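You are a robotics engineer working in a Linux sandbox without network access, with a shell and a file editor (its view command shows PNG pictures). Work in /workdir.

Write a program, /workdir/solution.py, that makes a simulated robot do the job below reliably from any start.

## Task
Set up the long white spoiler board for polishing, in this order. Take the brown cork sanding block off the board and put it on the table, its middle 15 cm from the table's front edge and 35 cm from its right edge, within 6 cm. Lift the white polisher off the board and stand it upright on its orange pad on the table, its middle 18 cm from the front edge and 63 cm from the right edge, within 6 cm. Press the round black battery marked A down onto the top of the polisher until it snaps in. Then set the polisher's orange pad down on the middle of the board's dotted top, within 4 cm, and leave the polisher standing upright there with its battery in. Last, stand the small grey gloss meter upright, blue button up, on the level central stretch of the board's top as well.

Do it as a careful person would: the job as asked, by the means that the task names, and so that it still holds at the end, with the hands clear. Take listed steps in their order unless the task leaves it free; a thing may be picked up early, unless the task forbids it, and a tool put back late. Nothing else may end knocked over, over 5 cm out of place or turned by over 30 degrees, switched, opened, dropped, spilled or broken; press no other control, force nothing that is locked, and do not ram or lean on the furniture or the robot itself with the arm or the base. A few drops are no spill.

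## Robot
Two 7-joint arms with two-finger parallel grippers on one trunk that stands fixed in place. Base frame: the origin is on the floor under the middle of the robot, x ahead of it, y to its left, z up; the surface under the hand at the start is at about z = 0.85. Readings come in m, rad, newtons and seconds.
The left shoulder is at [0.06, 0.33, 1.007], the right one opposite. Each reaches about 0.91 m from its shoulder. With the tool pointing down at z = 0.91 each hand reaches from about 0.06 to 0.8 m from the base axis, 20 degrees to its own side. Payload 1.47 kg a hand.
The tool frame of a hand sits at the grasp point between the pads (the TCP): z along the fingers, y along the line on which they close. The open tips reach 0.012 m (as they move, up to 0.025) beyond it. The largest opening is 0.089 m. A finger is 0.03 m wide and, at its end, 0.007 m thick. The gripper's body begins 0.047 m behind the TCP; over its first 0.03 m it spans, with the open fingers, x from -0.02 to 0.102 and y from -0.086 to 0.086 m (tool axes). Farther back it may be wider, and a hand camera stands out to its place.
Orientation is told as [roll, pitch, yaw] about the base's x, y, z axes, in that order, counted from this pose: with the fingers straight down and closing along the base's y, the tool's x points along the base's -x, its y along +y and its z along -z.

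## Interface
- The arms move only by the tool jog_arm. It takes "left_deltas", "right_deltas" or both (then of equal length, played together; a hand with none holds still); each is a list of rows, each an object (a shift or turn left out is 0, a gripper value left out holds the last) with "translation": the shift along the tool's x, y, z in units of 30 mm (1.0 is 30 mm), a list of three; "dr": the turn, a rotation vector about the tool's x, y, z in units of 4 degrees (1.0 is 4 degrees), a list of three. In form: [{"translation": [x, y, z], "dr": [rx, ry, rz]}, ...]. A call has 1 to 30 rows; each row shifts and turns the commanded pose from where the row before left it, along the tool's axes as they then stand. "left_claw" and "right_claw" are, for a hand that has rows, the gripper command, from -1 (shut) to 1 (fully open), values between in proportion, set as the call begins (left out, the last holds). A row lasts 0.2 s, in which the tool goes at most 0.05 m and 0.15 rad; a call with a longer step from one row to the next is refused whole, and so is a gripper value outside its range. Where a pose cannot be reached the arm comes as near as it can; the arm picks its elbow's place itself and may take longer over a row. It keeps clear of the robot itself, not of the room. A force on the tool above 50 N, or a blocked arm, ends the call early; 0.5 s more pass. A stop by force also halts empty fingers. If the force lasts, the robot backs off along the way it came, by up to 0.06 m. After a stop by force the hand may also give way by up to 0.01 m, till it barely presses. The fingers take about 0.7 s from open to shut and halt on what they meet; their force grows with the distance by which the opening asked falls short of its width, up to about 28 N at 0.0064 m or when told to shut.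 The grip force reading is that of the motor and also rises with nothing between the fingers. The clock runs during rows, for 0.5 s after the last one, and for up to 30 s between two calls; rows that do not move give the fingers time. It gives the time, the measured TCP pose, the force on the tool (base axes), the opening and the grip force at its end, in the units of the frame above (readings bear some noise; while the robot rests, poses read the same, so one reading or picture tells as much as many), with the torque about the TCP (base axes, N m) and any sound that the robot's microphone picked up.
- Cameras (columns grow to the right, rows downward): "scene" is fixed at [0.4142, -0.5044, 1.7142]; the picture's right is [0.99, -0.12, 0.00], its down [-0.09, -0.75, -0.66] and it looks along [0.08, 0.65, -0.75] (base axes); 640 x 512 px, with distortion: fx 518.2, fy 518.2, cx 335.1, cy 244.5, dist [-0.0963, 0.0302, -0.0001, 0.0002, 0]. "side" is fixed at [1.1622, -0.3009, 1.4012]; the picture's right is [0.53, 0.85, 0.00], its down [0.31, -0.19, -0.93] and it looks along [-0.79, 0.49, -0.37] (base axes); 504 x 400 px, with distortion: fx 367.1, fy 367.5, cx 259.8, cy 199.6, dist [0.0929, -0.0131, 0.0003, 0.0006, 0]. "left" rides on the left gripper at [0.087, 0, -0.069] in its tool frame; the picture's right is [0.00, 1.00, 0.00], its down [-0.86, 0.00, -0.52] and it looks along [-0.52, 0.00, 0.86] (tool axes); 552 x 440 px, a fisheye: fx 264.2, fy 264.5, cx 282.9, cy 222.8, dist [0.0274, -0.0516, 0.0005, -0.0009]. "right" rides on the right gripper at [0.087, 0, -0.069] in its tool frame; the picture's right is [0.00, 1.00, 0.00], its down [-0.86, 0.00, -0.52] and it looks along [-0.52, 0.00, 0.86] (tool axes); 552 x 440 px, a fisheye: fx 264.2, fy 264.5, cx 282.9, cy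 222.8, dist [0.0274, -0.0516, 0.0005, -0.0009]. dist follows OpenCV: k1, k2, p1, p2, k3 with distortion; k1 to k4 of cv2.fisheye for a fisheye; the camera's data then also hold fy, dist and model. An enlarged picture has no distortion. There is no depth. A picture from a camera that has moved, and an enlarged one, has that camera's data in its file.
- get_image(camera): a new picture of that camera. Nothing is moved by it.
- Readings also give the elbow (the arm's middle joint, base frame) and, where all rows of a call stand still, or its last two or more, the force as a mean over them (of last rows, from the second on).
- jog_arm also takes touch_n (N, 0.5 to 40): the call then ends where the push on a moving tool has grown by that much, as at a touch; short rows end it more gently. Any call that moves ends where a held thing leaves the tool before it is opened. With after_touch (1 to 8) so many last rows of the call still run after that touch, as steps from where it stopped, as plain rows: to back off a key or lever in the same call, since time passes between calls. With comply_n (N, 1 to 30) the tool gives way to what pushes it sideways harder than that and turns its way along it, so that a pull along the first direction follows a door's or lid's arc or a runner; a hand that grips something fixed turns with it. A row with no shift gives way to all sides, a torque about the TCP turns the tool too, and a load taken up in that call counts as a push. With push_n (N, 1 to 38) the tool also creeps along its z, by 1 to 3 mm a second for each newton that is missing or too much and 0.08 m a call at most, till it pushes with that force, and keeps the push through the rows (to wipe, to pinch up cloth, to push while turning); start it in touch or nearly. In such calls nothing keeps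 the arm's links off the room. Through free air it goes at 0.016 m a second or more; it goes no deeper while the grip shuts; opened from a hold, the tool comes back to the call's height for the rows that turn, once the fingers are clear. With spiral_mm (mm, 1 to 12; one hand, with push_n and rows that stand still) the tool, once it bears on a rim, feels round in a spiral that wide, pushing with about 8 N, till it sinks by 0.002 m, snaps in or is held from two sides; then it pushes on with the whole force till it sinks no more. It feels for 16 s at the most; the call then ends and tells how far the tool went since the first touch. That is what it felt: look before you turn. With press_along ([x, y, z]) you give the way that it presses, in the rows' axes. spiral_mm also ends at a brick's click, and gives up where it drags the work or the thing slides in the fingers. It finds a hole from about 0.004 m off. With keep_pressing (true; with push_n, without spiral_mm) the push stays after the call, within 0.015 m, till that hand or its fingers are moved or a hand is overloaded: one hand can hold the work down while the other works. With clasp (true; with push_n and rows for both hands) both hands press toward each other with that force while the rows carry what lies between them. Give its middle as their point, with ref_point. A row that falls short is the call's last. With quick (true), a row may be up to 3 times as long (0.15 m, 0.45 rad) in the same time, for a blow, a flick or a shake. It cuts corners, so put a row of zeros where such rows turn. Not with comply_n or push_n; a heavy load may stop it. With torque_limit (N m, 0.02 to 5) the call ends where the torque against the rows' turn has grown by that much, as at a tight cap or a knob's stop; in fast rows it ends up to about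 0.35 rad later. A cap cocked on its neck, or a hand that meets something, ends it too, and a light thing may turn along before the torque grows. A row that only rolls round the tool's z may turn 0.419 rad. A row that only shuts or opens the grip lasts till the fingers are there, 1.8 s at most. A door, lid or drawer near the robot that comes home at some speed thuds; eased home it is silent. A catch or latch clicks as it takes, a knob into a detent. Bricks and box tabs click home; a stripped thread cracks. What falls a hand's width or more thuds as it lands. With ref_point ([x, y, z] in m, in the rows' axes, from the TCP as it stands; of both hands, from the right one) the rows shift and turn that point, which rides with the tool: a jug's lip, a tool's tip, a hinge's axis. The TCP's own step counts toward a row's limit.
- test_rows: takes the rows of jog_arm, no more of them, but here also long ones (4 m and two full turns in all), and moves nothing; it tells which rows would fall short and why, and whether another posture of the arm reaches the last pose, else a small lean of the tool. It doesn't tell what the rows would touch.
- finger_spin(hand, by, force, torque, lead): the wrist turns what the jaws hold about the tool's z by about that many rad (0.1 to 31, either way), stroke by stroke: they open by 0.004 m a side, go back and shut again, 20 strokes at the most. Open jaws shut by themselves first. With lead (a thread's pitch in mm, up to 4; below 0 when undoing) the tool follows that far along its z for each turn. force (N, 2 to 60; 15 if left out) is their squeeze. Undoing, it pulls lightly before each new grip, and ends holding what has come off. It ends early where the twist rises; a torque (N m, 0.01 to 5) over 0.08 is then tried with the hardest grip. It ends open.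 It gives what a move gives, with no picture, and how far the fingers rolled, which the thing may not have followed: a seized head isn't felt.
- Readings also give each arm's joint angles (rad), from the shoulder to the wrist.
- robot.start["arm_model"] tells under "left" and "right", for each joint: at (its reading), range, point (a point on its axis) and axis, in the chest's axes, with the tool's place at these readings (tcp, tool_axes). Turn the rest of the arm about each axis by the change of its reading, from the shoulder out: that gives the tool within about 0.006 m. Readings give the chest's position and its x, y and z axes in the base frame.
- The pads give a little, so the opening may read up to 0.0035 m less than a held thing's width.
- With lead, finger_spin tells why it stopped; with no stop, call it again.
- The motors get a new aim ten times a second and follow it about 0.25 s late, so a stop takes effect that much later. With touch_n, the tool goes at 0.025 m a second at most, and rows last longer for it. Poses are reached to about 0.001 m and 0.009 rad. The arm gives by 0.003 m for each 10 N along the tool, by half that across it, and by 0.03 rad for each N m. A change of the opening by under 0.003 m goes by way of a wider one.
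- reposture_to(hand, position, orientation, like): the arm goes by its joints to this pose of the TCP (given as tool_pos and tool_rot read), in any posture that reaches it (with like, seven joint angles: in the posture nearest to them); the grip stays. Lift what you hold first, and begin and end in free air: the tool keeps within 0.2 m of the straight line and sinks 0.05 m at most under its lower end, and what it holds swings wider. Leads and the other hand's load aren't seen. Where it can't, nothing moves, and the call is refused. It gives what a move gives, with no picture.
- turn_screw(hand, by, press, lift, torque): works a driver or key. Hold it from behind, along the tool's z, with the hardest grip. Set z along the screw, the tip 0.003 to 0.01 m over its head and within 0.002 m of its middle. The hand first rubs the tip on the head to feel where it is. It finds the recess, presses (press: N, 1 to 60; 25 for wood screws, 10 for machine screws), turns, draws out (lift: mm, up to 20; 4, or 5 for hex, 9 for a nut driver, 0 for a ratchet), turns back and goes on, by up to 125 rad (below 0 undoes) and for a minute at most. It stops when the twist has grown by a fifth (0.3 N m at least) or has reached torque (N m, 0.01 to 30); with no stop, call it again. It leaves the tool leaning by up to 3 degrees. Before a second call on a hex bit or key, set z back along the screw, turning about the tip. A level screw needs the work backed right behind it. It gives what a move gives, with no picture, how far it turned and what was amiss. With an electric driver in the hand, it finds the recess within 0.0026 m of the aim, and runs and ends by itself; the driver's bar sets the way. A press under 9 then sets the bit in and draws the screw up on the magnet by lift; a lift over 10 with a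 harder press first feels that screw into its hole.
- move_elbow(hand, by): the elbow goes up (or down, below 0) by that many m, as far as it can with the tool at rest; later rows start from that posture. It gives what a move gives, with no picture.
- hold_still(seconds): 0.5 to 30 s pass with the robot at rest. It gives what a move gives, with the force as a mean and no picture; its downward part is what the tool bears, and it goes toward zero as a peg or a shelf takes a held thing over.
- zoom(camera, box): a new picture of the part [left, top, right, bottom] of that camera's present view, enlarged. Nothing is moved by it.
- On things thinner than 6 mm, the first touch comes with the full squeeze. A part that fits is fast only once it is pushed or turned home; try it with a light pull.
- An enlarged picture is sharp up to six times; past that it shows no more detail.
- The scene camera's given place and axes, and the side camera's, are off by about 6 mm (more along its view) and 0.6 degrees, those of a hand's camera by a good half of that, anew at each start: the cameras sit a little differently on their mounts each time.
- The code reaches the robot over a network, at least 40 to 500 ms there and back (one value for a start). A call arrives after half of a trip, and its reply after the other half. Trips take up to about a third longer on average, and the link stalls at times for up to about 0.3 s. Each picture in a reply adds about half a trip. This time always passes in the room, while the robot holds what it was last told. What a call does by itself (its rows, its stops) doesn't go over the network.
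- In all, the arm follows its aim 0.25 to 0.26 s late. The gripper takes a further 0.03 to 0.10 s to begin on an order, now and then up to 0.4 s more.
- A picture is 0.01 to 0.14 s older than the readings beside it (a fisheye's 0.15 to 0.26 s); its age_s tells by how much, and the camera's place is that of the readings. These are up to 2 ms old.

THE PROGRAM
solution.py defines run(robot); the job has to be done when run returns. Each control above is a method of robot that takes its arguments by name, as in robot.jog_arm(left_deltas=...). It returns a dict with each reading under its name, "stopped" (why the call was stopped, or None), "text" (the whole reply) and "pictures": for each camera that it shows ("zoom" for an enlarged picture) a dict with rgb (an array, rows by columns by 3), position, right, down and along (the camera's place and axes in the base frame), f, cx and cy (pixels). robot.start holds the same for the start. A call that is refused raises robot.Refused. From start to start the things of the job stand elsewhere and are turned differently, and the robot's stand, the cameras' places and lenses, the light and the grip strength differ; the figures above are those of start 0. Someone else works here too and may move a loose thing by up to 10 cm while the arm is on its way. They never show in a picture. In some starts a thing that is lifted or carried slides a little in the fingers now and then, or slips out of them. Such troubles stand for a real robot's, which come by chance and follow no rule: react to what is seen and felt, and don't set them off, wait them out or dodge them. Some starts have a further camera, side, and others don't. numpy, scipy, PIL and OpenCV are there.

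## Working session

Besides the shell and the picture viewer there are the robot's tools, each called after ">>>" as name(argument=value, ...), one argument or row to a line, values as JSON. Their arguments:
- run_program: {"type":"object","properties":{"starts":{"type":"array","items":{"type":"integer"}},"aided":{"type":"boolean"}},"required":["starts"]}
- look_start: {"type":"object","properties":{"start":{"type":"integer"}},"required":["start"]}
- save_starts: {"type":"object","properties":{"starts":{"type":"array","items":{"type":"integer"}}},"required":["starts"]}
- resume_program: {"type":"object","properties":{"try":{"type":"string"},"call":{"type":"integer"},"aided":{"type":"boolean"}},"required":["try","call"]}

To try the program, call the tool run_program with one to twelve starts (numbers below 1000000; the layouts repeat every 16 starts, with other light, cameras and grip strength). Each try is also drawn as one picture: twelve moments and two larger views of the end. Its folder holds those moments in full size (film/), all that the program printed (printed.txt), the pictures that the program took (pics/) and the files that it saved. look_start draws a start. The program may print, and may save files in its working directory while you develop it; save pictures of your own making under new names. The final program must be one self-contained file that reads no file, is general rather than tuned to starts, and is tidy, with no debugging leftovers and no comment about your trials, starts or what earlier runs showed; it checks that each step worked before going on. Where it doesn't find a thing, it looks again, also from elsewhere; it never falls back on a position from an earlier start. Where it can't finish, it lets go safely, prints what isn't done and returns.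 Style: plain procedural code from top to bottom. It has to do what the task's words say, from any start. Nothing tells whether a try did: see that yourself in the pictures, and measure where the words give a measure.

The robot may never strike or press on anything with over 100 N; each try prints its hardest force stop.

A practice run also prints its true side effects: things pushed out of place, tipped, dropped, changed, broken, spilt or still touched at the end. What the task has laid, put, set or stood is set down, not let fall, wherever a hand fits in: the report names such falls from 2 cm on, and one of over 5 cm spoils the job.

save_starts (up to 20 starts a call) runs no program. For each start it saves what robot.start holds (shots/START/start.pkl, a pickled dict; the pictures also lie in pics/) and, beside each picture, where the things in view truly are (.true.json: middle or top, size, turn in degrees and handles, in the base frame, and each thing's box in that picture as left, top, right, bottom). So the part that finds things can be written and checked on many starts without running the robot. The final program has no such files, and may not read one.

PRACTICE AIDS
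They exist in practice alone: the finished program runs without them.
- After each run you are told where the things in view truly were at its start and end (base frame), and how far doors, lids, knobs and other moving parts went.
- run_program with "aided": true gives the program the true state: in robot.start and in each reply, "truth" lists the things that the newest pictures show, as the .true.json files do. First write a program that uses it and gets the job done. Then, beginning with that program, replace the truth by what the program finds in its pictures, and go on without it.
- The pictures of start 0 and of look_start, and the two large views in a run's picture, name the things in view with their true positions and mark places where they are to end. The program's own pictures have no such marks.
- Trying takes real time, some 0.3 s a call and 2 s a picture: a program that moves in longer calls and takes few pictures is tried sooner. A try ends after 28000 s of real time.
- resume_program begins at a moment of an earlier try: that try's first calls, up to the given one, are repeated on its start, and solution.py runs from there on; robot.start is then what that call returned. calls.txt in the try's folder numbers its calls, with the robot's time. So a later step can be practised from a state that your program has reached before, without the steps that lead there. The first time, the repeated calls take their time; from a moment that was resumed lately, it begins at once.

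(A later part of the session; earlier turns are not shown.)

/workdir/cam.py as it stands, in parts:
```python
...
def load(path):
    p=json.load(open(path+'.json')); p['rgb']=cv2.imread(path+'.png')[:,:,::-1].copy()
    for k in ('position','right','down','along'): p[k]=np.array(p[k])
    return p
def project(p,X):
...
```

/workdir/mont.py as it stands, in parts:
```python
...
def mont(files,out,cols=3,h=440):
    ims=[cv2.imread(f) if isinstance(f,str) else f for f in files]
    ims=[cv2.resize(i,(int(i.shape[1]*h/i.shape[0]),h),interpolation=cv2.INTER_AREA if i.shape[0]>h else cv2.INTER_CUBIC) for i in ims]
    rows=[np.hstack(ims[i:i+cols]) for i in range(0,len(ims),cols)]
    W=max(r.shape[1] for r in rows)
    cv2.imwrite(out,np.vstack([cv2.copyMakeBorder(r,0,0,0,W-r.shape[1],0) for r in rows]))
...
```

>>> run_program(
  starts=[112,113,115,116,121,124,125,126,127],
  aided=true,
)

```text
start 112: the program ran to its end; ended at 311 s after 172 calls; force stops 0; side effects: none; picture: runs/010_start112/film.png
truly, at the start (base frame, m): sanding block middle [0.665, 0.26, 0.975], turned -49.0 degrees; front table strip top [0.39, 0.43, 0.85], turned -90.0 degrees; rotary polisher middle [0.68, 0.011, 1.077], turned -121.0 degrees; spoiler top top [0.705, 0.19, 0.96], turned -90.0 degrees; gloss meter middle [0.465, -0.032, 0.883], turned -18.0 degrees; battery pack middle [0.42, 0.27, 0.865], turned -90.0 degrees; read button middle [0.492, -0.041, 0.919], slid to -0.0 (shut 0.0, open 0.003)
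truly, at the end (base frame, m): sanding block middle [0.408, -0.199, 0.865], turned -45.0 degrees; front table strip top [0.39, 0.43, 0.85], turned -90.0 degrees; rotary polisher middle [0.703, 0.195, 1.077], turned -96.0 degrees; gloss meter middle [0.707, 0.029, 0.993], turned 70.0 degrees
truly, parts that move: read button slides from 0 (shut) to 3 (open) mm: -0 at the start, -0 to -0 on the way, -0 at the end; speed dial turns from 0 (shut) to 100 (open) degrees: 50 at the start, 50 to 50 on the way, 50 at the end; polisher switch slides from 0 (shut) to 10 (open) mm: -0 at the start, -0 to -0 on the way, -0 at the end; yellow backing plate turns from 0 (shut) to 360 (open) degrees: 0 at the start, -1 to 0 on the way, -1 at the end
touch True [ 0.0002 -0.001   0.0088] None
SLID polisher carried [ 0.0051 -0.0009  0.0013] 1 0.07 [-0.03, 0.06, 0.0]
down polisher True [-0.0001 -0.0016  0.0055 -0.007  -0.005   0.0021] [-0.4, 0.8, -4.0]
plan meter 2.89 [ 0.46  -0.03   0.9    0.     0.524 -3.456]
SLID meter carried [-0.0033 -0.0002  0.0049] 2 0.0382 [-0.01, -0.02, 0.01]
down meter True [ 8.0000e-04  2.0000e-04  6.4000e-03  3.0000e-03 -6.0000e-03 -6.2849e+00] [-0.5, 0.3, -3.4]

start 113: the program ran to its end; ended at 356 s after 194 calls; force stops 0; side effects: none; picture: runs/010_start113/film.png
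truly, at the start (base frame, m): sanding block middle [0.67, 0.364, 0.975], turned 23.0 degrees; front table strip top [0.39, 0.48, 0.85], turned -90.0 degrees; rotary polisher middle [0.68, 0.061, 1.077], turned -121.0 degrees; spoiler top top [0.705, 0.24, 0.96], turned -90.0 degrees; gloss meter middle [0.527, -0.187, 0.883], turned 77.0 degrees; read button middle [0.533, -0.16, 0.919], slid to -0.0 (shut 0.0, open 0.003); battery pack middle [0.42, 0.32, 0.865], turned -90.0 degrees
truly, at the end (base frame, m): sanding block middle [0.411, -0.15, 0.865], turned -90.0 degrees; front table strip top [0.39, 0.48, 0.85], turned -90.0 degrees; rotary polisher middle [0.703, 0.246, 1.076], turned -91.0 degrees; spoiler top top [0.705, 0.24, 0.96], turned -90.0 degrees; gloss meter middle [0.704, 0.08, 0.993], turned 70.0 degrees; battery pack middle [0.702, 0.239, 1.172], turned -89.0 degrees
truly, parts that move: read button slides from 0 (shut) to 3 (open) mm: -0 at the start, -0 to -0 on the way, -0 at the end; speed dial turns from 0 (shut) to 100 (open) degrees: 50 at the start, 50 to 50 on the way, 50 at the end; yellow backing plate turns from 0 (shut) to 360 (open) degrees: 0 at the start, -0.8 to 0 on the way, -0.5 at the end; polisher switch slides from 0 (shut) to 10 (open) mm: -0 at the start, -0 to -0 on the way, -0 at the end
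lift battery stopped in row 7 (left hand): the held thing left the tool; the commanded pose is now the measured one 0.0 [0.1, -0.6, -1.0] [0.01, 0.02, 0.02]
LOST battery stopped in row 7 (left hand): the held thing left the tool; the commanded pose is now the  None [0.42  0.321 0.909 0.003 0.009 2.618] 0.0
[([0.422, 0.324, 0.865], -92.0, 0), ([0.422, 0.324, 0.865], -92.0, 0)] None
SLID polisher carried [ 0.0029 -0.0002  0.0007] 1 0.0701 [0.01, 0.05, -0.02]
down polisher True [ 0.0003 -0.001   0.0035  0.007  -0.002   0.0015] [0.9, 0.6, -3.9]
plan meter 3.2 [ 0.525 -0.194  0.9    0.    -0.733 -4.939]
SLID meter carried [0.0221 0.0004 0.0243] 0 0.0379 [-0.23, 0.14, -0.08]
down meter True [-0.0015  0.0001  0.0328  0.005  -0.002  -0.0008] [0.3, 0.1, -0.8]
MOVED meter [0.703 0.08  0.993] [0.704 0.08  0.96 ] 70 70 0

start 115: the program ran to its end; ended at 378 s after 180 calls; force stops 0; side effects: none; picture: runs/010_start115/film.png
truly, at the start (base frame, m): sanding block middle [0.682, 0.37, 0.975], turned -48.0 degrees; front table strip top [0.34, 0.48, 0.85], turned -90.0 degrees; rotary polisher middle [0.63, 0.061, 1.077], turned -121.0 degrees; spoiler top top [0.655, 0.24, 0.96], turned -90.0 degrees; gloss meter middle [0.431, -0.257, 0.883], turned 10.0 degrees; polisher switch middle [0.661, 0.034, 1.078], slid to -0.0 (shut 0.0, open 0.01); read button middle [0.458, -0.252, 0.919], slid to -0.0 (shut 0.0, open 0.003); speed dial middle [0.665, 0.059, 1.078], turned to 50.0 degrees (shut 0.0, open 100.0); yellow backing plate middle [0.626, 0.054, 0.985], turned to 0.0 degrees (shut 0.0, open 360.0)
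truly, at the end (base frame, m): sanding block middle [0.36, -0.152, 0.865], turned 0.0 degrees; front table strip top [0.34, 0.48, 0.85], turned -90.0 degrees; rotary polisher middle [0.654, 0.243, 1.076], turned -95.0 degrees; spoiler top top [0.655, 0.24, 0.96], turned -90.0 degrees; gloss meter middle [0.656, 0.08, 0.993], turned -90.0 degrees; battery pack middle [0.651, 0.236, 1.172], turned -92.0 degrees; tin lid middle [0.545, -0.41, 0.877], turned -115.0 degrees
truly, parts that move: polisher switch slides from 0 (shut) to 10 (open) mm: -0 at the start, -0 to -0 on the way, -0 at the end; read button slides from 0 (shut) to 3 (open) mm: -0 at the start, -0 to -0 on the way, -0 at the end; speed dial turns from 0 (shut) to 100 (open) degrees: 50 at the start, 50 to 50 on the way, 50 at the end; yellow backing plate turns from 0 (shut) to 360 (open) degrees: 0 at the start, -0.3 to 0.1 on the way, -0.3 at the end
touched stopped in row 7 (left hand): the force on the tool changed by as much as was asked; the commanded pose now lies on the row's line, as far along as the tool got
MOVED block [0.682 0.37  0.96 ] [0.664 0.441 0.96 ] -48 -44 0
plan meter 2.69 [ 0.438 -0.256  0.9    0.    -0.733 -2.967]

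start 116: the program ran to its end; ended at 468 s after 241 calls; force stops 0; side effects: none; picture: runs/010_start116/film.png
truly, at the start (base frame, m): sanding block middle [0.736, 0.262, 0.975], turned 51.0 degrees; front table strip top [0.39, 0.43, 0.85], turned -90.0 degrees; rotary polisher middle [0.68, 0.011, 1.077], turned -121.0 degrees; spoiler top top [0.705, 0.19, 0.96], turned -90.0 degrees; gloss meter middle [0.562, -0.025, 0.883], turned -85.0 degrees
truly, at the end (base frame, m): sanding block middle [0.41, -0.2, 0.865], turned -45.0 degrees; front table strip top [0.39, 0.43, 0.85], turned -90.0 degrees; rotary polisher middle [0.702, 0.195, 1.076], turned -95.0 degrees; spoiler top top [0.705, 0.19, 0.96], turned -90.0 degrees; gloss meter middle [0.706, 0.028, 0.993], turned -110.0 degrees
truly, parts that move: yellow backing plate turns from 0 (shut) to 360 (open) degrees: 0 at the start, -1.1 to 0 on the way, -1.1 at the end; read button slides from 0 (shut) to 3 (open) mm: -0 at the start, -0 to -0 on the way, -0 at the end; speed dial turns from 0 (shut) to 100 (open) degrees: 50 at the start, 50 to 50 on the way, 50 at the end; polisher switch slides from 0 (shut) to 10 (open) mm: -0 at the start, -0 to -0 on the way, -0 at the end
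LOST block  None [ 0.733  0.258  0.99  -0.005 -0.524  0.895] 0.0001
[([0.693, 0.175, 0.975], 55.0, 0), ([0.693, 0.175, 0.975], 55.0, 0)] None
MOVED block [0.736 0.262 0.96 ] [0.693 0.175 0.96 ] 51 55 0
carry False [0.442 0.081 1.074 0.    0.    2.622] stopped in row 8 (left hand): the held thing left the tool; the commanded pose is now the measured one 0.0 [ 0.019 -0.351  0.218  2.241  0.077  1.243 -0.323]
LOST battery stopped in row 8 (left hand): the held thing left the tool; the commanded pose is now the  None [ 4.230e-01  2.300e-01  1.017e+00 -3.000e-03  2.000e-03  2.618e+00] 0.0
[([0.421, 0.264, 0.865], -92.0, 0), ([0.421, 0.264, 0.865], -92.0, 0)] None
carry False [4.420e-01 8.200e-02 1.073e+00 0.000e+00 2.000e-03 2.656e+00] stopped in row 15 (left hand): the held thing left the tool; the commanded pose is now the measured one 0.0 [ 0.08  -0.209  0.305  1.798  0.063  1.541 -0.112]
LOST battery stopped in row 15 (left hand): the held thing left the tool; the commanded pose is now the thud [ 4.360e-01  1.550e-01  1.126e+00 -2.000e-03  4.000e-03  2.651e+00] 0.0
[([0.425, 0.201, 0.865], -92.0, 0), ([0.425, 0.201, 0.865], -92.0, 0)] None
MOVED battery [0.421 0.264 0.85 ] [0.425 0.201 0.85 ] -92 -92 0
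plan meter 4.3 [ 0.562 -0.03   0.903  0.175  0.524 -1.484]
SLID meter lifted [-0.0004 -0.0006 -0.0004] 9 0.0381 [0.02, -0.03, 0.01]

start 121: the program ran to its end; ended at 357 s after 171 calls; force stops 0; side effects: none; picture: runs/010_start121/film.png
truly, at the start (base frame, m): sanding block middle [0.72, 0.184, 0.975], turned 13.0 degrees; front table strip top [0.44, 0.43, 0.85], turned -90.0 degrees; rotary polisher middle [0.73, 0.011, 1.077], turned -121.0 degrees; spoiler top top [0.755, 0.19, 0.96], turned -90.0 degrees; gloss meter middle [0.6, -0.127, 0.883], turned -66.0 degrees
truly, at the end (base frame, m): sanding block middle [0.459, -0.2, 0.865], turned -90.0 degrees; front table strip top [0.44, 0.43, 0.85], turned -90.0 degrees; rotary polisher middle [0.753, 0.195, 1.076], turned -96.0 degrees; spoiler top top [0.755, 0.19, 0.96], turned -90.0 degrees; gloss meter middle [0.756, 0.03, 0.993], turned 50.0 degrees
truly, parts that move: read button slides from 0 (shut) to 3 (open) mm: -0 at the start, -0 to -0 on the way, -0 at the end; polisher switch slides from 0 (shut) to 10 (open) mm: -0 at the start, -0 to -0 on the way, -0 at the end; yellow backing plate turns from 0 (shut) to 360 (open) degrees: 0 at the start, -0.5 to 0 on the way, -0.3 at the end; speed dial turns from 0 (shut) to 100 (open) degrees: 50 at the start, 50 to 50 on the way, 50 at the end
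plan meter 3.86 [ 0.597 -0.121  0.9    0.     0.733 -4.294]

start 124: the program ran to its end; ended at 327 s after 165 calls; force stops 0; side effects: none; picture: runs/010_start124/film.png
truly, at the start (base frame, m): sanding block middle [0.683, 0.247, 0.975], turned -22.0 degrees; front table strip top [0.39, 0.48, 0.85], turned -90.0 degrees; rotary polisher middle [0.68, 0.061, 1.077], turned -121.0 degrees; spoiler top top [0.705, 0.24, 0.96], turned -90.0 degrees; gloss meter middle [0.527, -0.071, 0.883], turned 107.0 degrees; battery pack middle [0.42, 0.32, 0.865], turned -90.0 degrees; read button middle [0.519, -0.044, 0.919], slid to -0.0 (shut 0.0, open 0.003)
truly, at the end (base frame, m): sanding block middle [0.41, -0.151, 0.865], turned -45.0 degrees; front table strip top [0.39, 0.48, 0.85], turned -90.0 degrees; rotary polisher middle [0.703, 0.247, 1.076], turned -93.0 degrees; spoiler top top [0.705, 0.24, 0.96], turned -90.0 degrees; gloss meter middle [0.706, 0.08, 0.993], turned 70.0 degrees; battery pack middle [0.701, 0.24, 1.172], turned -93.0 degrees
truly, parts that move: read button slides from 0 (shut) to 3 (open) mm: -0 at the start, -0 to -0 on the way, -0 at the end; speed dial turns from 0 (shut) to 100 (open) degrees: 50 at the start, 50 to 50 on the way, 50 at the end; polisher switch slides from 0 (shut) to 10 (open) mm: -0 at the start, -0 to -0 on the way, -0 at the end; yellow backing plate turns from 0 (shut) to 360 (open) degrees: 0 at the start, -0.6 to 0 on the way, -0.6 at the end
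SLID block carried [-0.0026 -0.0011  0.008 ] 2 0.0621 [0.02, 0.02, 0.0]
down block True [ 0.0002 -0.0003  0.011   0.005   0.007  -0.0036] [0.7, 0.4, 0.4]
SLID polisher carried [0.0035 0.     0.0003] 0 0.0701 [-0.02, -0.01, -0.02]
down polisher True [-0.0004 -0.0012  0.0057 -0.023   0.      0.0208] [-0.5, -1.0, -2.8]
SLID polisher carried [0.0046 0.0004 0.001 ] 1 0.0699 [-0.03, 0.01, -0.02]
down polisher True [-0.0002 -0.0002  0.0054  0.005   0.     -0.0032] [1.2, 0.4, -4.2]
plan meter 3.23 [ 0.529 -0.077  0.9    0.    -0.733 -4.416]

start 125: the program ran to its end; ended at 300 s after 161 calls; force stops 0; side effects: none; picture: runs/010_start125/film.png
truly, at the start (base frame, m): sanding block middle [0.738, 0.258, 0.975], turned -96.0 degrees; front table strip top [0.39, 0.43, 0.85], turned -90.0 degrees; rotary polisher middle [0.68, 0.011, 1.077], turned -121.0 degrees; spoiler top top [0.705, 0.19, 0.96], turned -90.0 degrees; gloss meter middle [0.573, -0.126, 0.883], turned 75.0 degrees
truly, at the end (base frame, m): sanding block middle [0.414, -0.201, 0.865], turned -92.0 degrees; front table strip top [0.39, 0.43, 0.85], turned -90.0 degrees; rotary polisher middle [0.702, 0.194, 1.076], turned -96.0 degrees; gloss meter middle [0.706, 0.03, 0.993], turned 71.0 degrees
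truly, parts that move: read button slides from 0 (shut) to 3 (open) mm: -0 at the start, -0 to -0 on the way, -0 at the end; speed dial turns from 0 (shut) to 100 (open) degrees: 50 at the start, 50 to 50 on the way, 50 at the end; yellow backing plate turns from 0 (shut) to 360 (open) degrees: 0 at the start, -0.8 to 0 on the way, -0.8 at the end; polisher switch slides from 0 (shut) to 10 (open) mm: -0 at the start, -0 to -0 on the way, -0 at the end
SLID block carried [-0.0001 -0.0011  0.0005] 10 0.0646 [-0.02, 0.01, -0.01]
down block True [ 0.0006 -0.0002  0.0056 -0.004   0.001   0.0003] [0.2, 0.3, 0.1]
plan meter 2.94 [ 0.572 -0.131  0.9    0.     0.524 -1.833]

start 126: the program ran to its end; ended at 392 s after 190 calls; force stops 0; side effects: none; picture: runs/010_start126/film.png
truly, at the start (base frame, m): sanding block middle [0.661, 0.264, 0.975], turned -98.0 degrees; front table strip top [0.39, 0.43, 0.85], turned -90.0 degrees; rotary polisher middle [0.68, 0.011, 1.077], turned -121.0 degrees; spoiler top top [0.705, 0.19, 0.96], turned -90.0 degrees; gloss meter middle [0.487, -0.312, 0.883], turned -26.0 degrees
truly, at the end (base frame, m): sanding block middle [0.41, -0.2, 0.865], turned -135.0 degrees; front table strip top [0.39, 0.43, 0.85], turned -90.0 degrees; rotary polisher middle [0.703, 0.195, 1.077], turned -94.0 degrees; spoiler top top [0.705, 0.19, 0.96], turned -90.0 degrees; gloss meter middle [0.706, 0.032, 0.993], turned -110.0 degrees
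truly, parts that move: read button slides from 0 (shut) to 3 (open) mm: -0 at the start, -0 to -0 on the way, -0 at the end; speed dial turns from 0 (shut) to 100 (open) degrees: 50 at the start, 50 to 50 on the way, 50 at the end; polisher switch slides from 0 (shut) to 10 (open) mm: -0 at the start, -0 to -0 on the way, -0 at the end; yellow backing plate turns from 0 (shut) to 360 (open) degrees: 0 at the start, -1.5 to 0 on the way, -1.5 at the end
carry False [ 0.41  -0.2    0.875  0.     0.     0.778] stopped in row 26 (left hand): the held thing left the tool; the commanded pose is now the measured one 0.0 [ 0.843  0.469  0.08   1.45  -0.035  1.227 -1.361]
LOST block stopped in row 26 (left hand): the held thing left the tool; the commanded pose is now the thud [ 0.432 -0.144  0.953  0.005  0.002  0.854] 0.0
[([0.416, -0.049, 0.865], -131.0, 0), ([0.416, -0.049, 0.865], -131.0, 0)] None
MOVED block [0.661 0.264 0.96 ] [ 0.416 -0.049  0.85 ] -98 -131 0
down block True [ 0.0008  0.0005  0.0062  0.004  -0.004  -0.0002] [-0.3, -0.3, 1.1]
plan meter 3.14 [ 0.491 -0.314  0.9    0.    -0.524 -3.595]

start 127: the program ran to its end; ended at 311 s after 169 calls; force stops 0; side effects: none; picture: runs/010_start127/film.png
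truly, at the start (base frame, m): sanding block middle [0.654, 0.405, 0.975], turned 133.0 degrees; front table strip top [0.34, 0.48, 0.85], turned -90.0 degrees; rotary polisher middle [0.63, 0.061, 1.077], turned -121.0 degrees; spoiler top top [0.655, 0.24, 0.96], turned -90.0 degrees; gloss meter middle [0.468, -0.234, 0.883], turned -98.0 degrees; battery pack middle [0.37, 0.32, 0.865], turned -90.0 degrees; read button middle [0.464, -0.262, 0.919], slid to -0.0 (shut 0.0, open 0.003); yellow backing plate middle [0.626, 0.054, 0.985], turned to 0.0 degrees (shut 0.0, open 360.0)
truly, at the end (base frame, m): sanding block middle [0.357, -0.15, 0.865], turned 90.0 degrees; front table strip top [0.34, 0.48, 0.85], turned -90.0 degrees; rotary polisher middle [0.652, 0.244, 1.076], turned -94.0 degrees; spoiler top top [0.655, 0.24, 0.96], turned -90.0 degrees; gloss meter middle [0.657, 0.081, 0.993], turned -90.0 degrees; battery pack middle [0.65, 0.236, 1.172], turned -90.0 degrees; tin lid middle [0.545, -0.41, 0.877], turned -115.0 degrees; speed dial middle [0.685, 0.258, 1.078], turned to 50.0 degrees (shut 0.0, open 100.0)
truly, parts that move: read button slides from 0 (shut) to 3 (open) mm: -0 at the start, -0 to -0 on the way, -0 at the end; yellow backing plate turns from 0 (shut) to 360 (open) degrees: 0 at the start, -0.3 to 0 on the way, -0.3 at the end; polisher switch slides from 0 (shut) to 10 (open) mm: -0 at the start, -0 to -0 on the way, -0 at the end; speed dial turns from 0 (shut) to 100 (open) degrees: 50 at the start, 50 to 50 on the way, 50 at the end
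plan meter 2.62 [ 0.467 -0.241  0.9    0.    -0.733 -4.852]
SLID meter lifted [ 0.0122 -0.0004  0.0146] 0 0.0379 [-0.02, 0.0, 0.02]
SLID meter carried [0.0152 0.0001 0.018 ] 2 0.0379 [-0.04, -0.01, 0.02]
down meter True [ 0.0013 -0.0009  0.0249  0.      0.008  -0.0036] [0.1, -0.6, -1.1]
MOVED meter [0.656 0.079 0.985] [0.657 0.081 0.96 ] -90 -90 0
```

```bash
cd /workdir && cat > data.py <<'E'
import glob,pickle,numpy as np,cv2,re
NAMES = {"block": "sanding block", "meter": "gloss meter", "battery": "battery pack", "polisher": "rotary polisher"}
def shots(pat='*',run='*'):
    for f in sorted(glob.glob(f'/workdir/runs/{run}/shot_*_{pat}.pkl')):
        d=pickle.load(open(f,'rb')); d['file']=f; d['id']=re.search(r'runs/(\d+)_start(\d+)/shot_(\d+)',f).expand(r'\1/\2/\3'); yield d
def label(im,t):
    im=np.ascontiguousarray(im); cv2.putText(im,t,(4,16),0,0.55,(0,255,0),1,cv2.LINE_AA); return im
def true_thing(d,name):
    T={t['name']:t for t in d['truth']}
    if NAMES[name] not in T: return None
    t=T[NAMES[name]]; at=np.array([*t['centre'][:2],t['foot_top_z'][0]]); yaw=np.radians(t['yaw'])
    if name=='polisher':
        c,s=np.cos(yaw),np.sin(yaw); at+=np.array([c*.0078-s*.0006,s*.0078+c*.0006,-.031]); yaw+=np.radians(109)
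    return {'at':at,'yaw':yaw,'tilt':t['tilt'],'centre':np.array(t['centre'])}
E
python3 - <<'E'
from data import *; from mont import mont
S=list(shots('*','010_start113'))
print({k:(v if k!='rgb' else v.shape) for k,v in S[0]['pic'].items()})
sel=[d for d in S if not d['tag'].startswith(('lifted','parked'))]
mont([label(d['pic']['rgb'][:,:,::-1],d['id']+' '+d['tag']) for d in sel],'m.png',7,300); print(len(sel))
E
```

```text
{'position': array([ 0.2712, -0.2505,  1.3382]), 'right': array([1.5e-03, 1.0e+00, 6.0e-04]), 'down': array([ 0.8558, -0.0016,  0.5173]), 'along': array([ 5.173e-01, -3.000e-04, -8.558e-01]), 'f': 264.2, 'cx': 282.9, 'cy': 222.8, 'fy': 264.5, 'dist': array([ 0.0274, -0.0516,  0.0005, -0.0009]), 'model': 'fisheye', 'age_s': 0.251, 'rgb': (440, 552, 3)}
32
```

View /workdir/m.png

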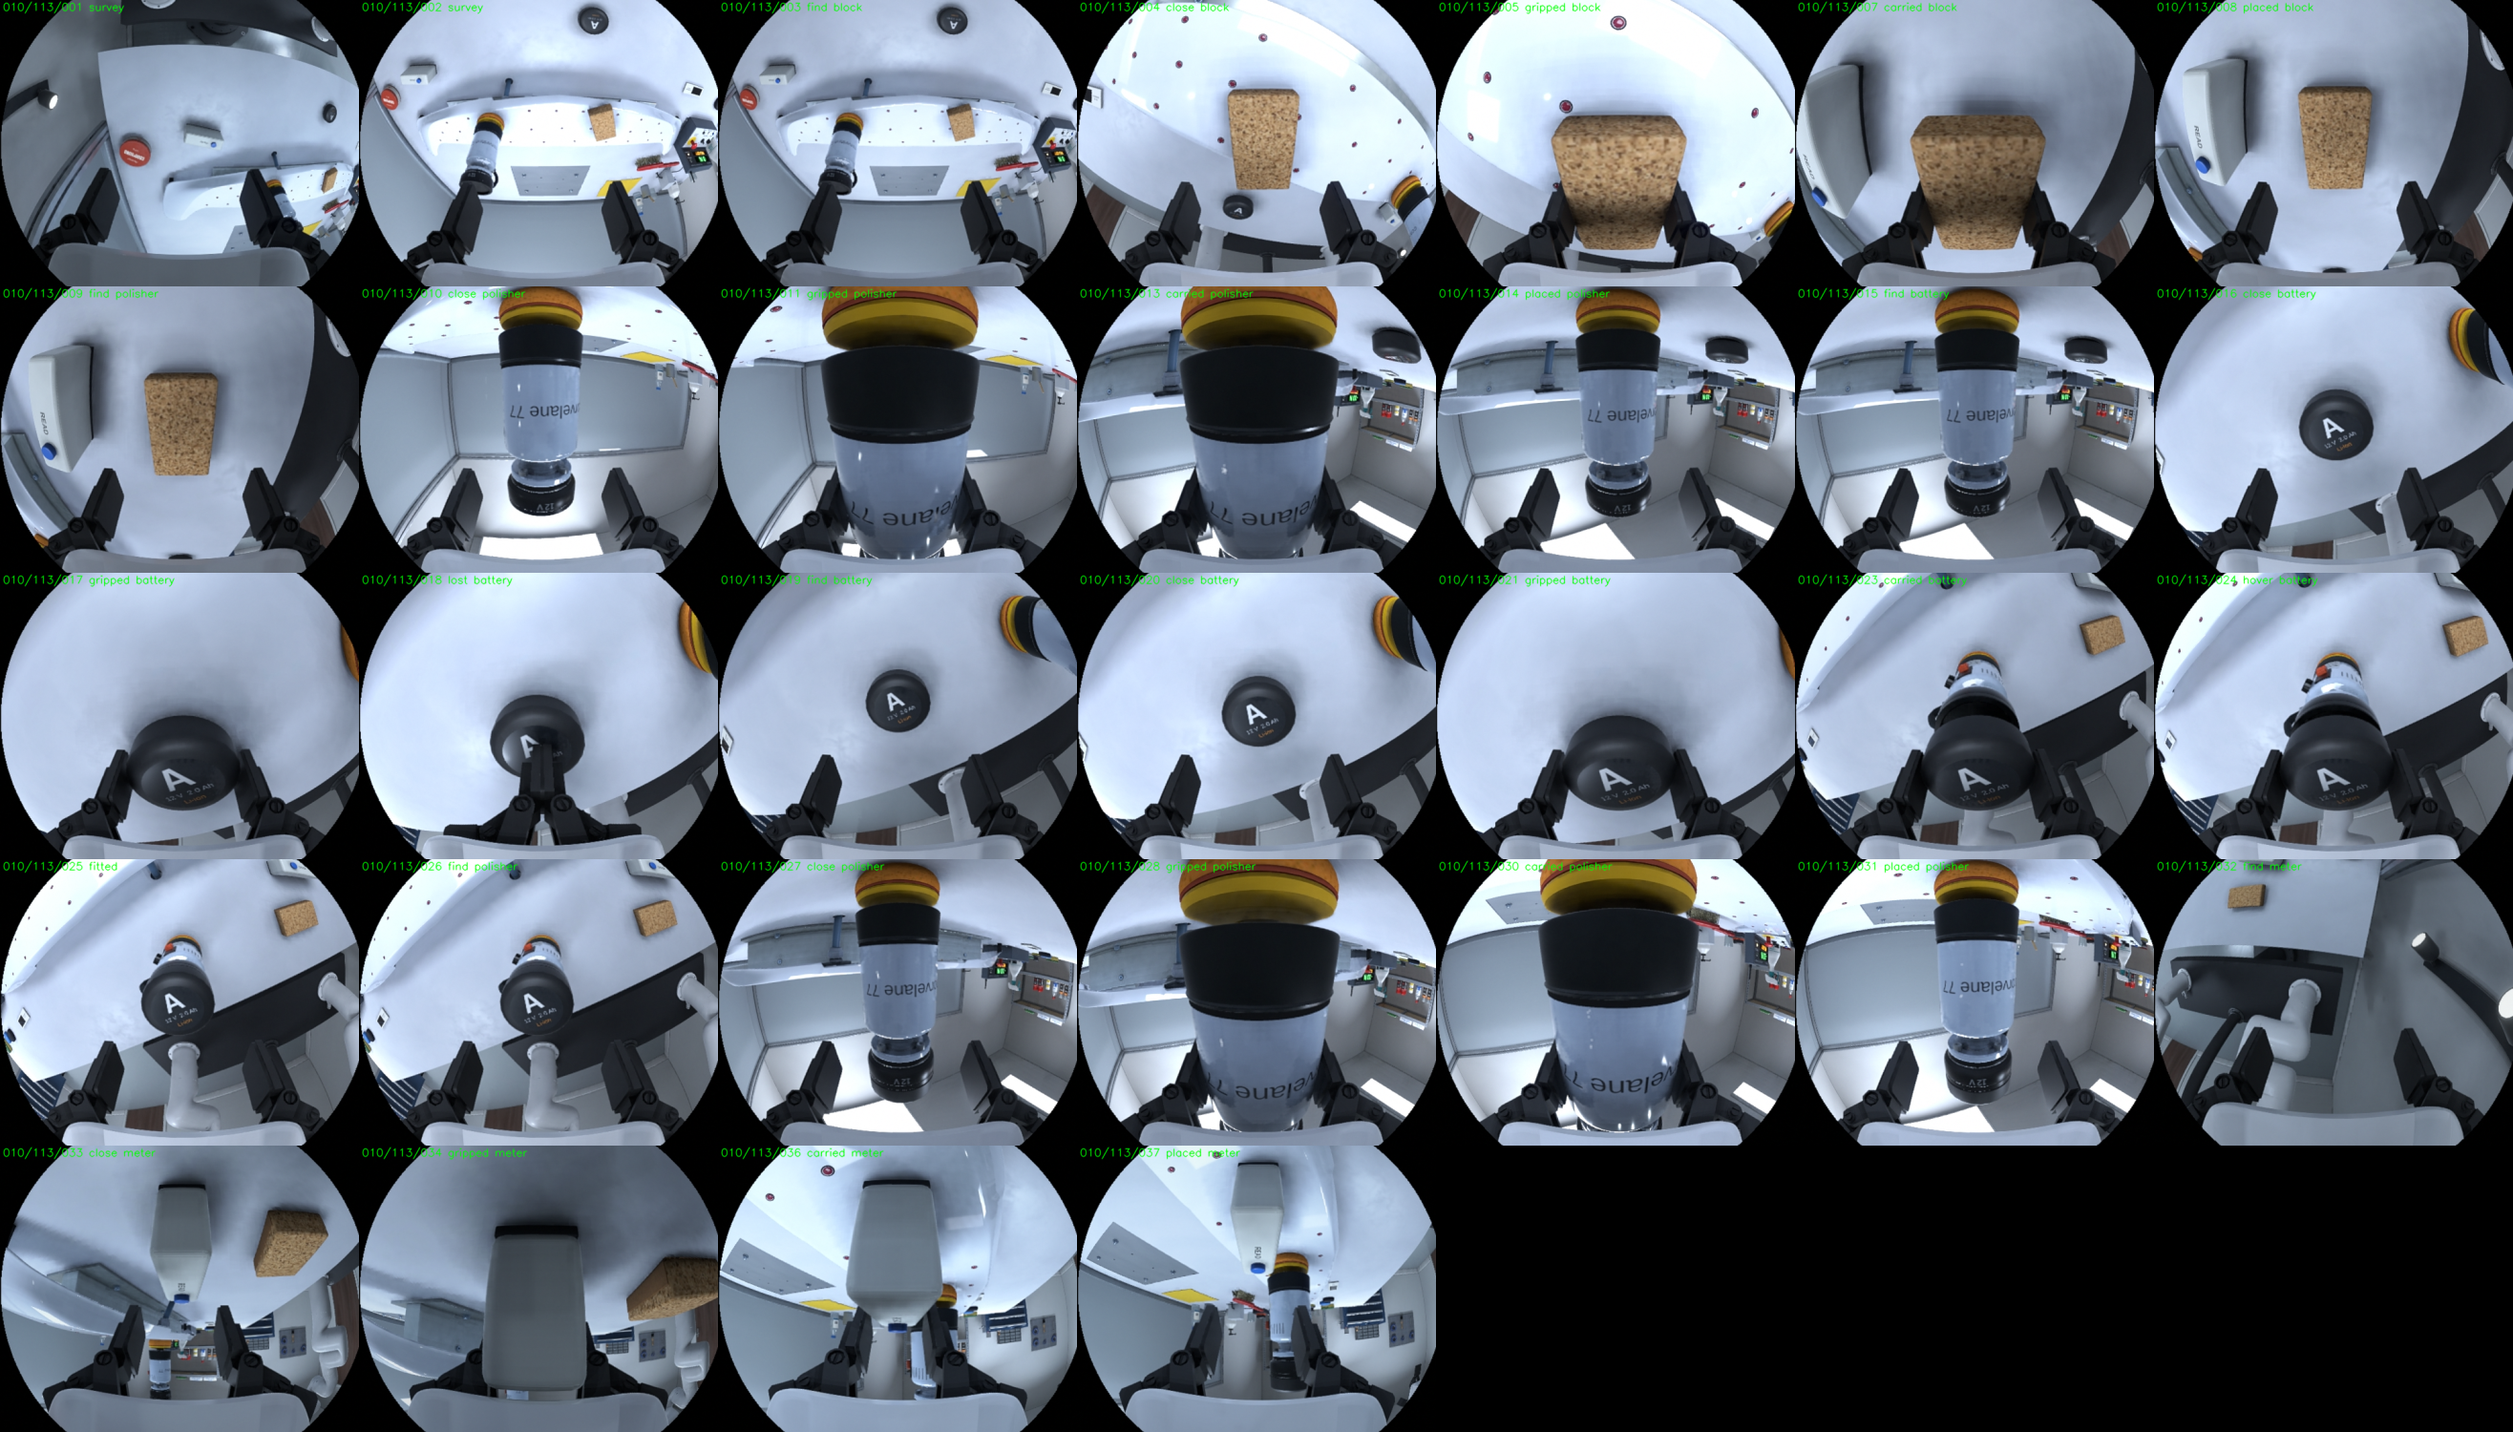

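```bash
cd /workdir && python3 - <<'E'
from data import *; from mont import mont
S=[d for d in shots('survey') if d['hand']=='left']
M=list(shots('close_meter'))
print(len(S),len(M))
mont([label(d['pic']['rgb'][:300,:,::-1],d['id']) for d in S[::2][:9]]+[label(d['pic']['rgb'][:300,:,::-1],d['id']) for d in M[:12]],'m.png',4,270)
E
```

```text
19 12
```

View /workdir/m.png

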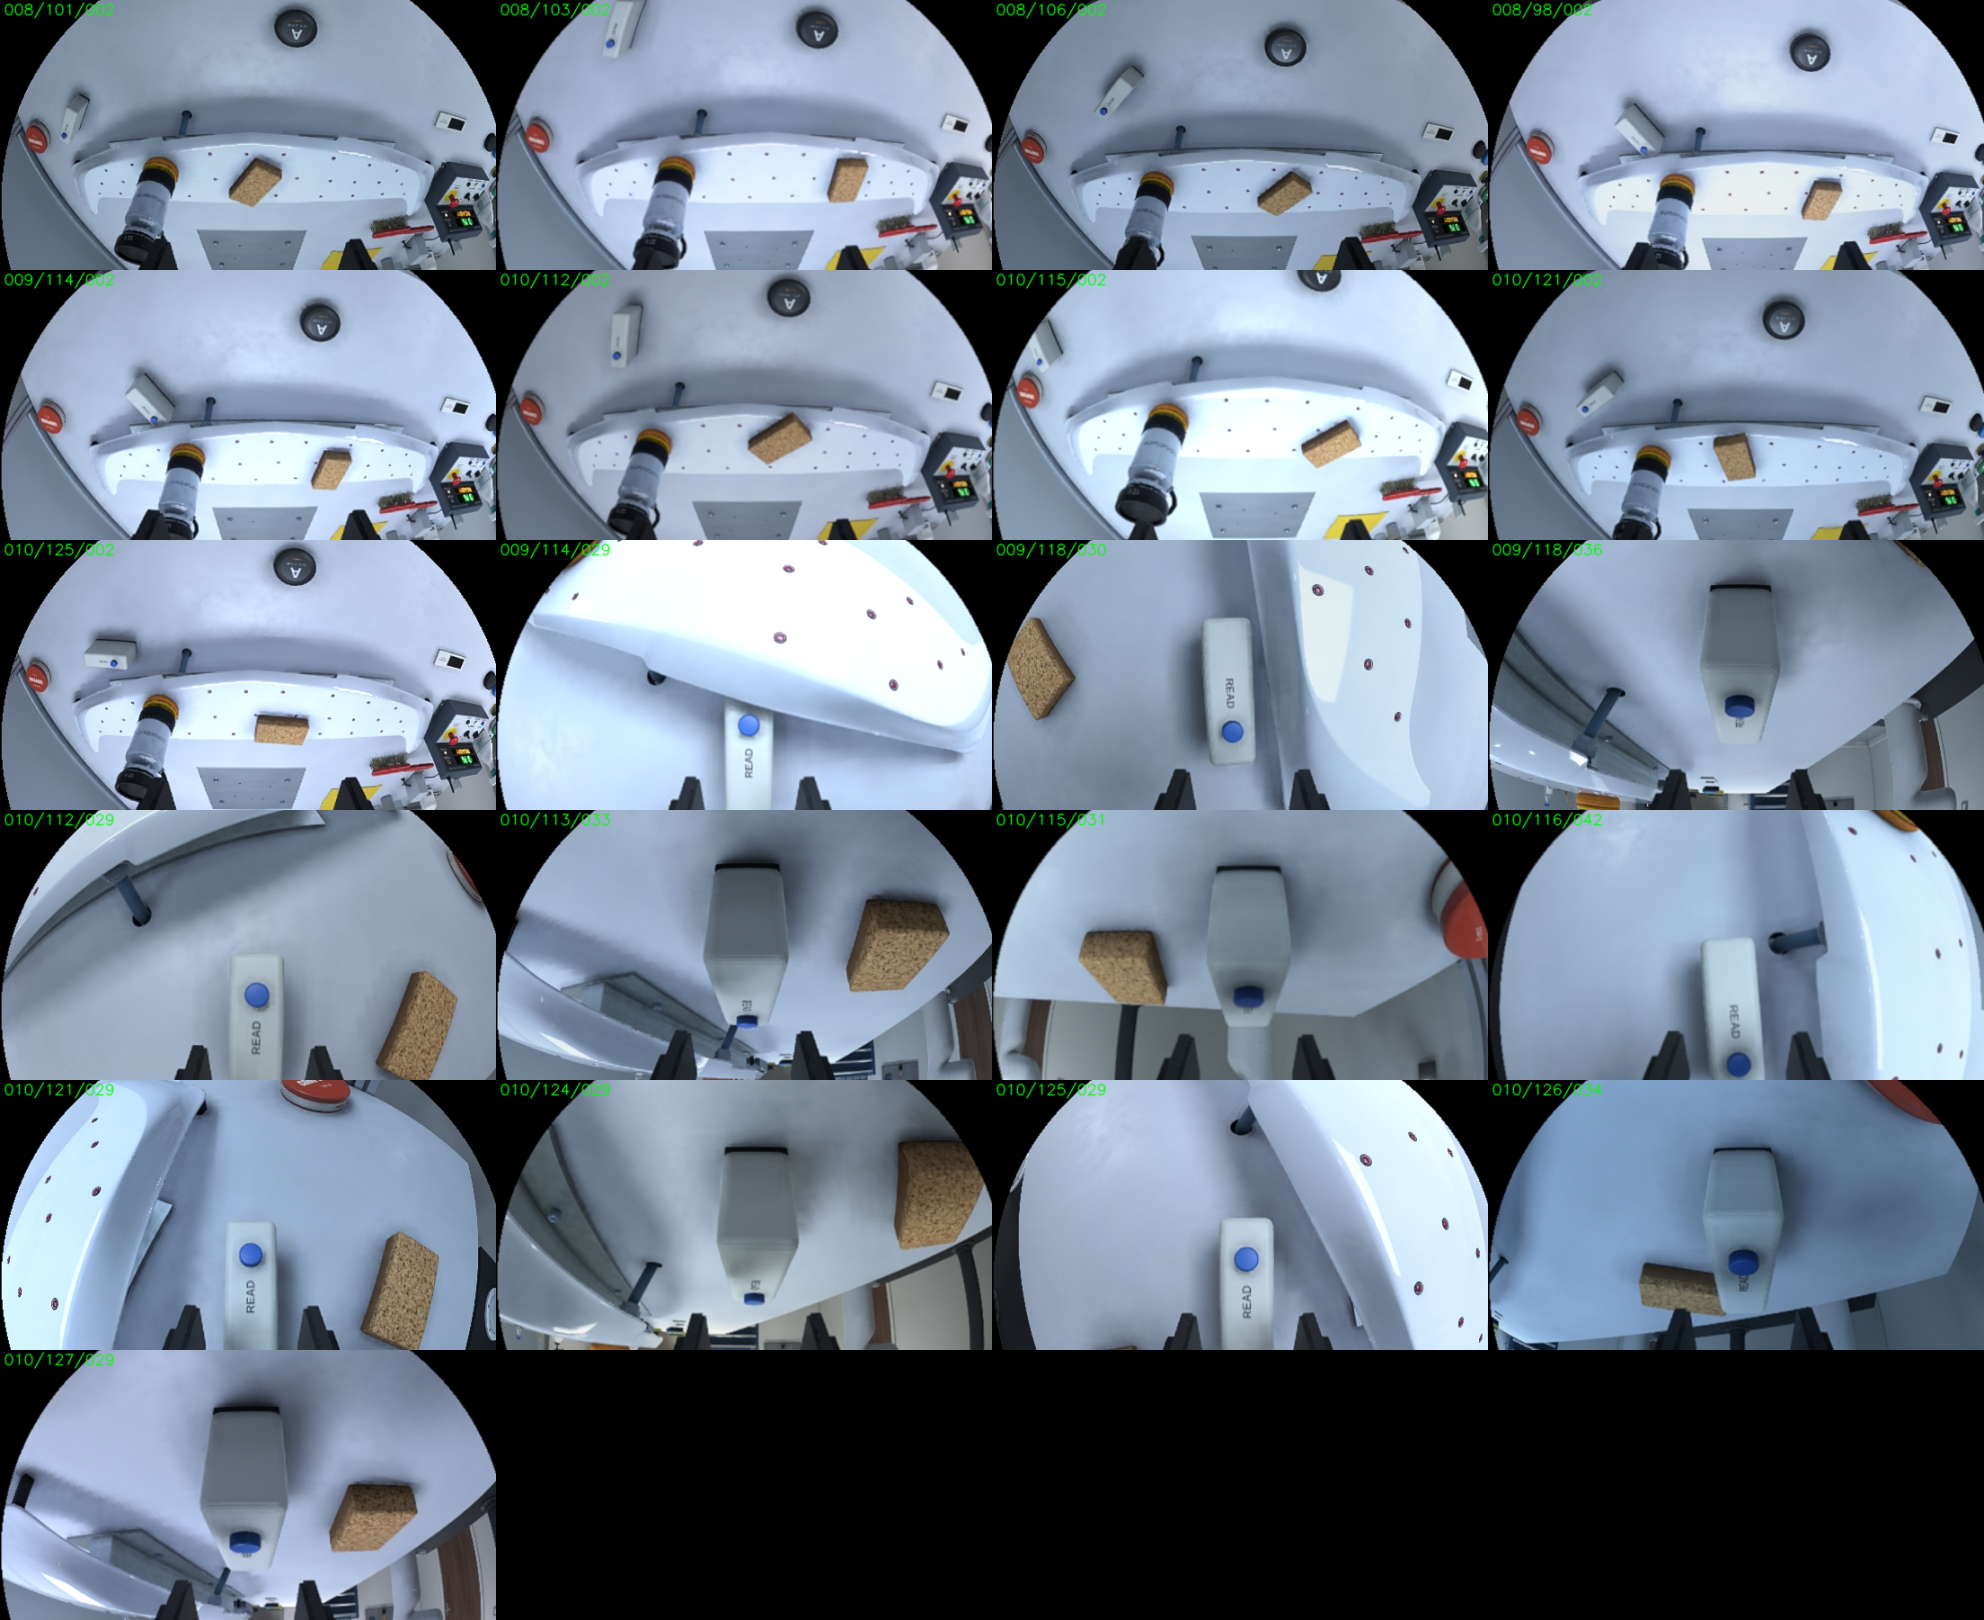

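```bash
cd /workdir && cat > t1.py <<'E'
from data import *; from mont import mont
def tones(rgb):
    logs=np.log(cv2.GaussianBlur(rgb.astype(np.float32),(0,0),0.8)+10)
    luma=logs.mean(2); lit=(luma>np.median(luma[rgb.max(2)>30]))&(rgb.max(2)<245)
    return logs-np.median(logs[lit],axis=0)
M=list(shots('close_meter'))[::2]+list(shots('placed_meter'))[::3]+[d for d in shots('survey') if d['hand']=='right'][::4]
out=[]
for d in M:
    t=tones(d['pic']['rgb']); g=t[...,1]-t[...,2]
    out.append(label(cv2.applyColorMap(np.clip(128+g*600,0,255).astype(np.uint8)[:330],cv2.COLORMAP_TURBO),d['id']))
mont(out,'m.png',4,290)
E
python3 t1.py
```

```text
(no output)
```

View /workdir/m.png

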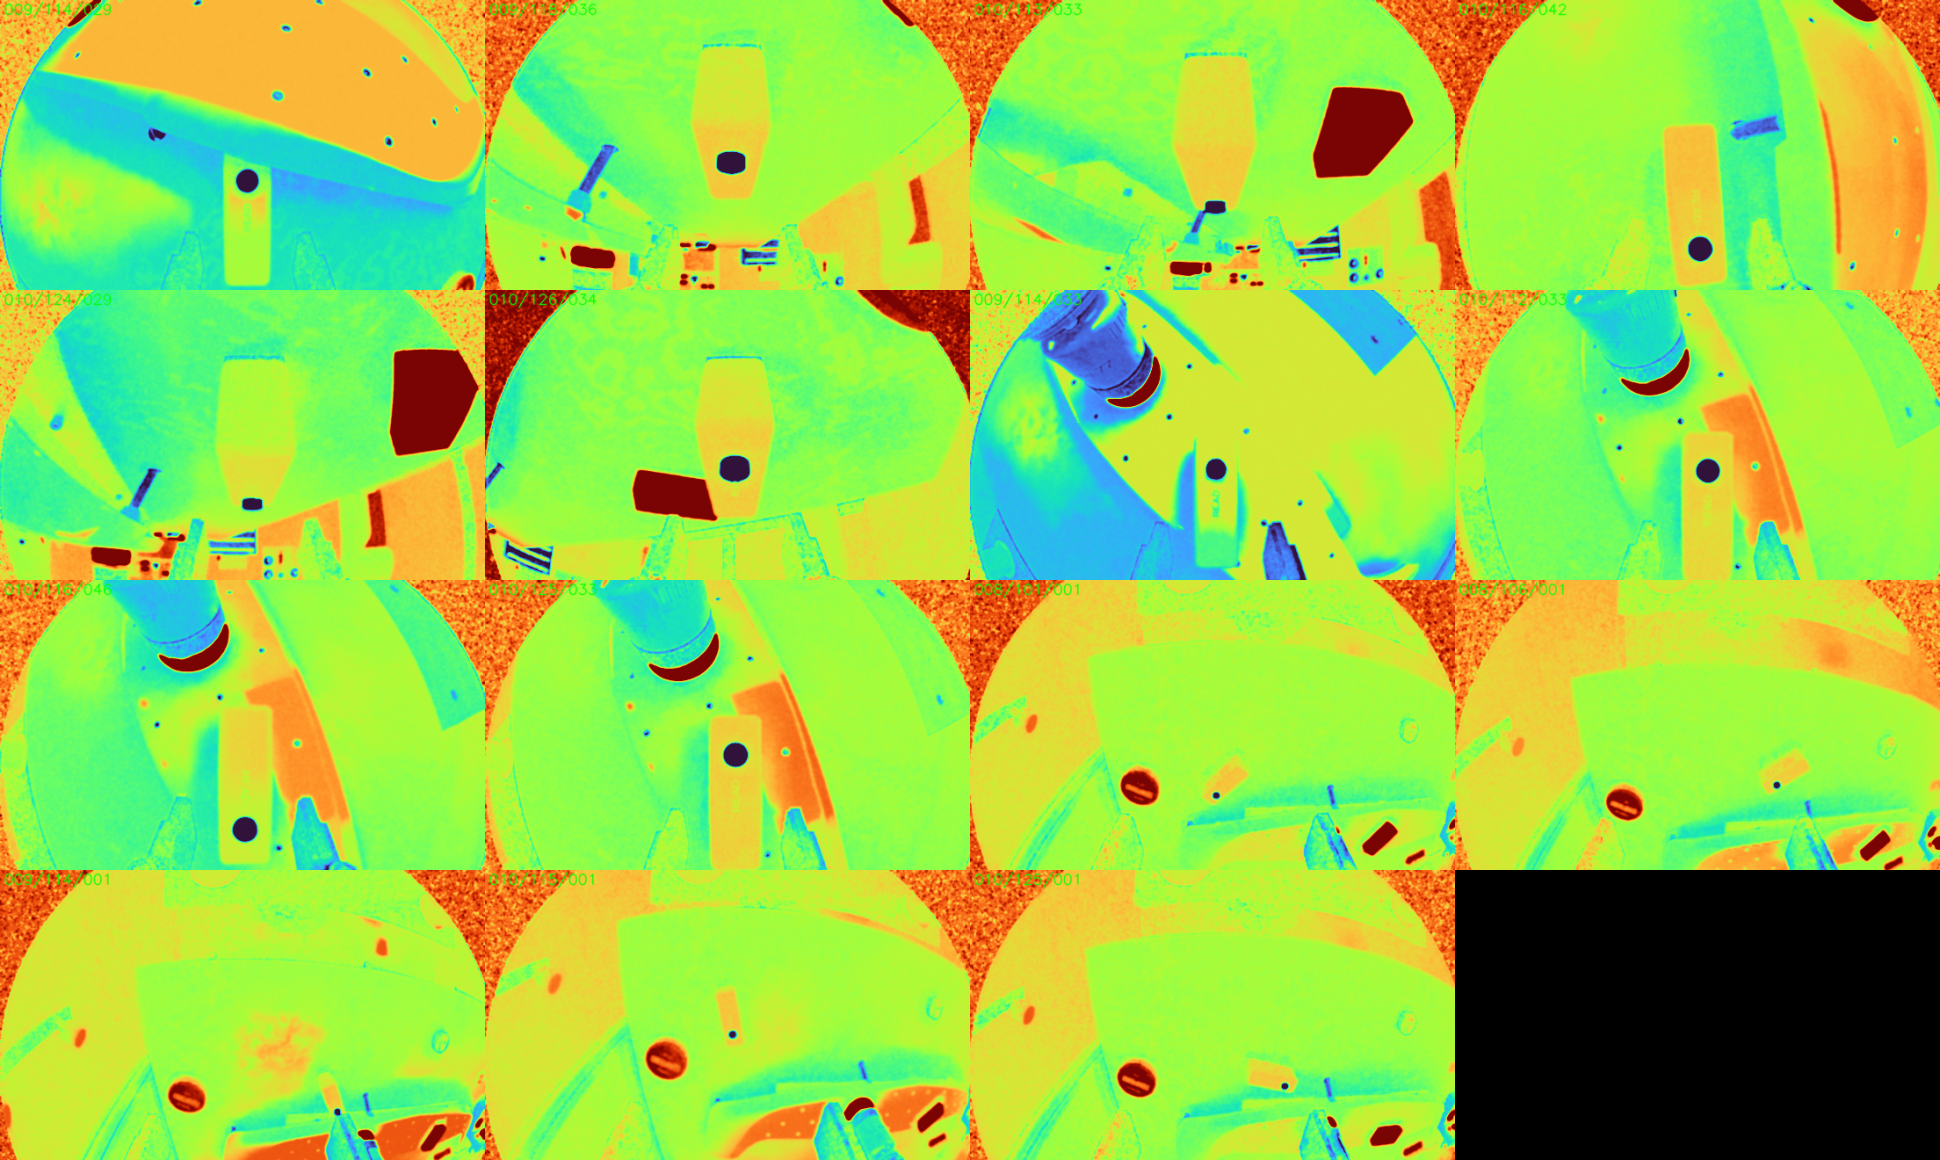

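```bash
cd /workdir && cat > t2.py <<'E'
from data import *; from mont import mont; from cam import project
def plan(p,o,nx,ny,res):
    X,Y=np.meshgrid(np.arange(nx)*res,np.arange(ny)*res,indexing='ij')
    uv=project(p,np.stack([o[0]+X,o[1]+Y,np.full(X.shape,o[2])],-1)).astype(np.float32)
    return cv2.remap(p['rgb'],uv[...,0],uv[...,1],cv2.INTER_CUBIC)
if __name__=='__main__':
    out=[]
    for d in [d for d in shots('survey') if d['hand']=='left'][::5]+list(shots('close_block'))[::5]:
        b=[t for t in d['truth'] if t['name']=='spoiler top']
        b=np.array(b[0]['top']) if b else d['board']['at']
        out.append(label(plan(d['pic'],b+[-.13,-.5,0],240,1000,.001)[:,:,::-1],d['id']))
    mont(out,'m.png',2,240)
E
python3 t2.py
```

```text
(no output)
```

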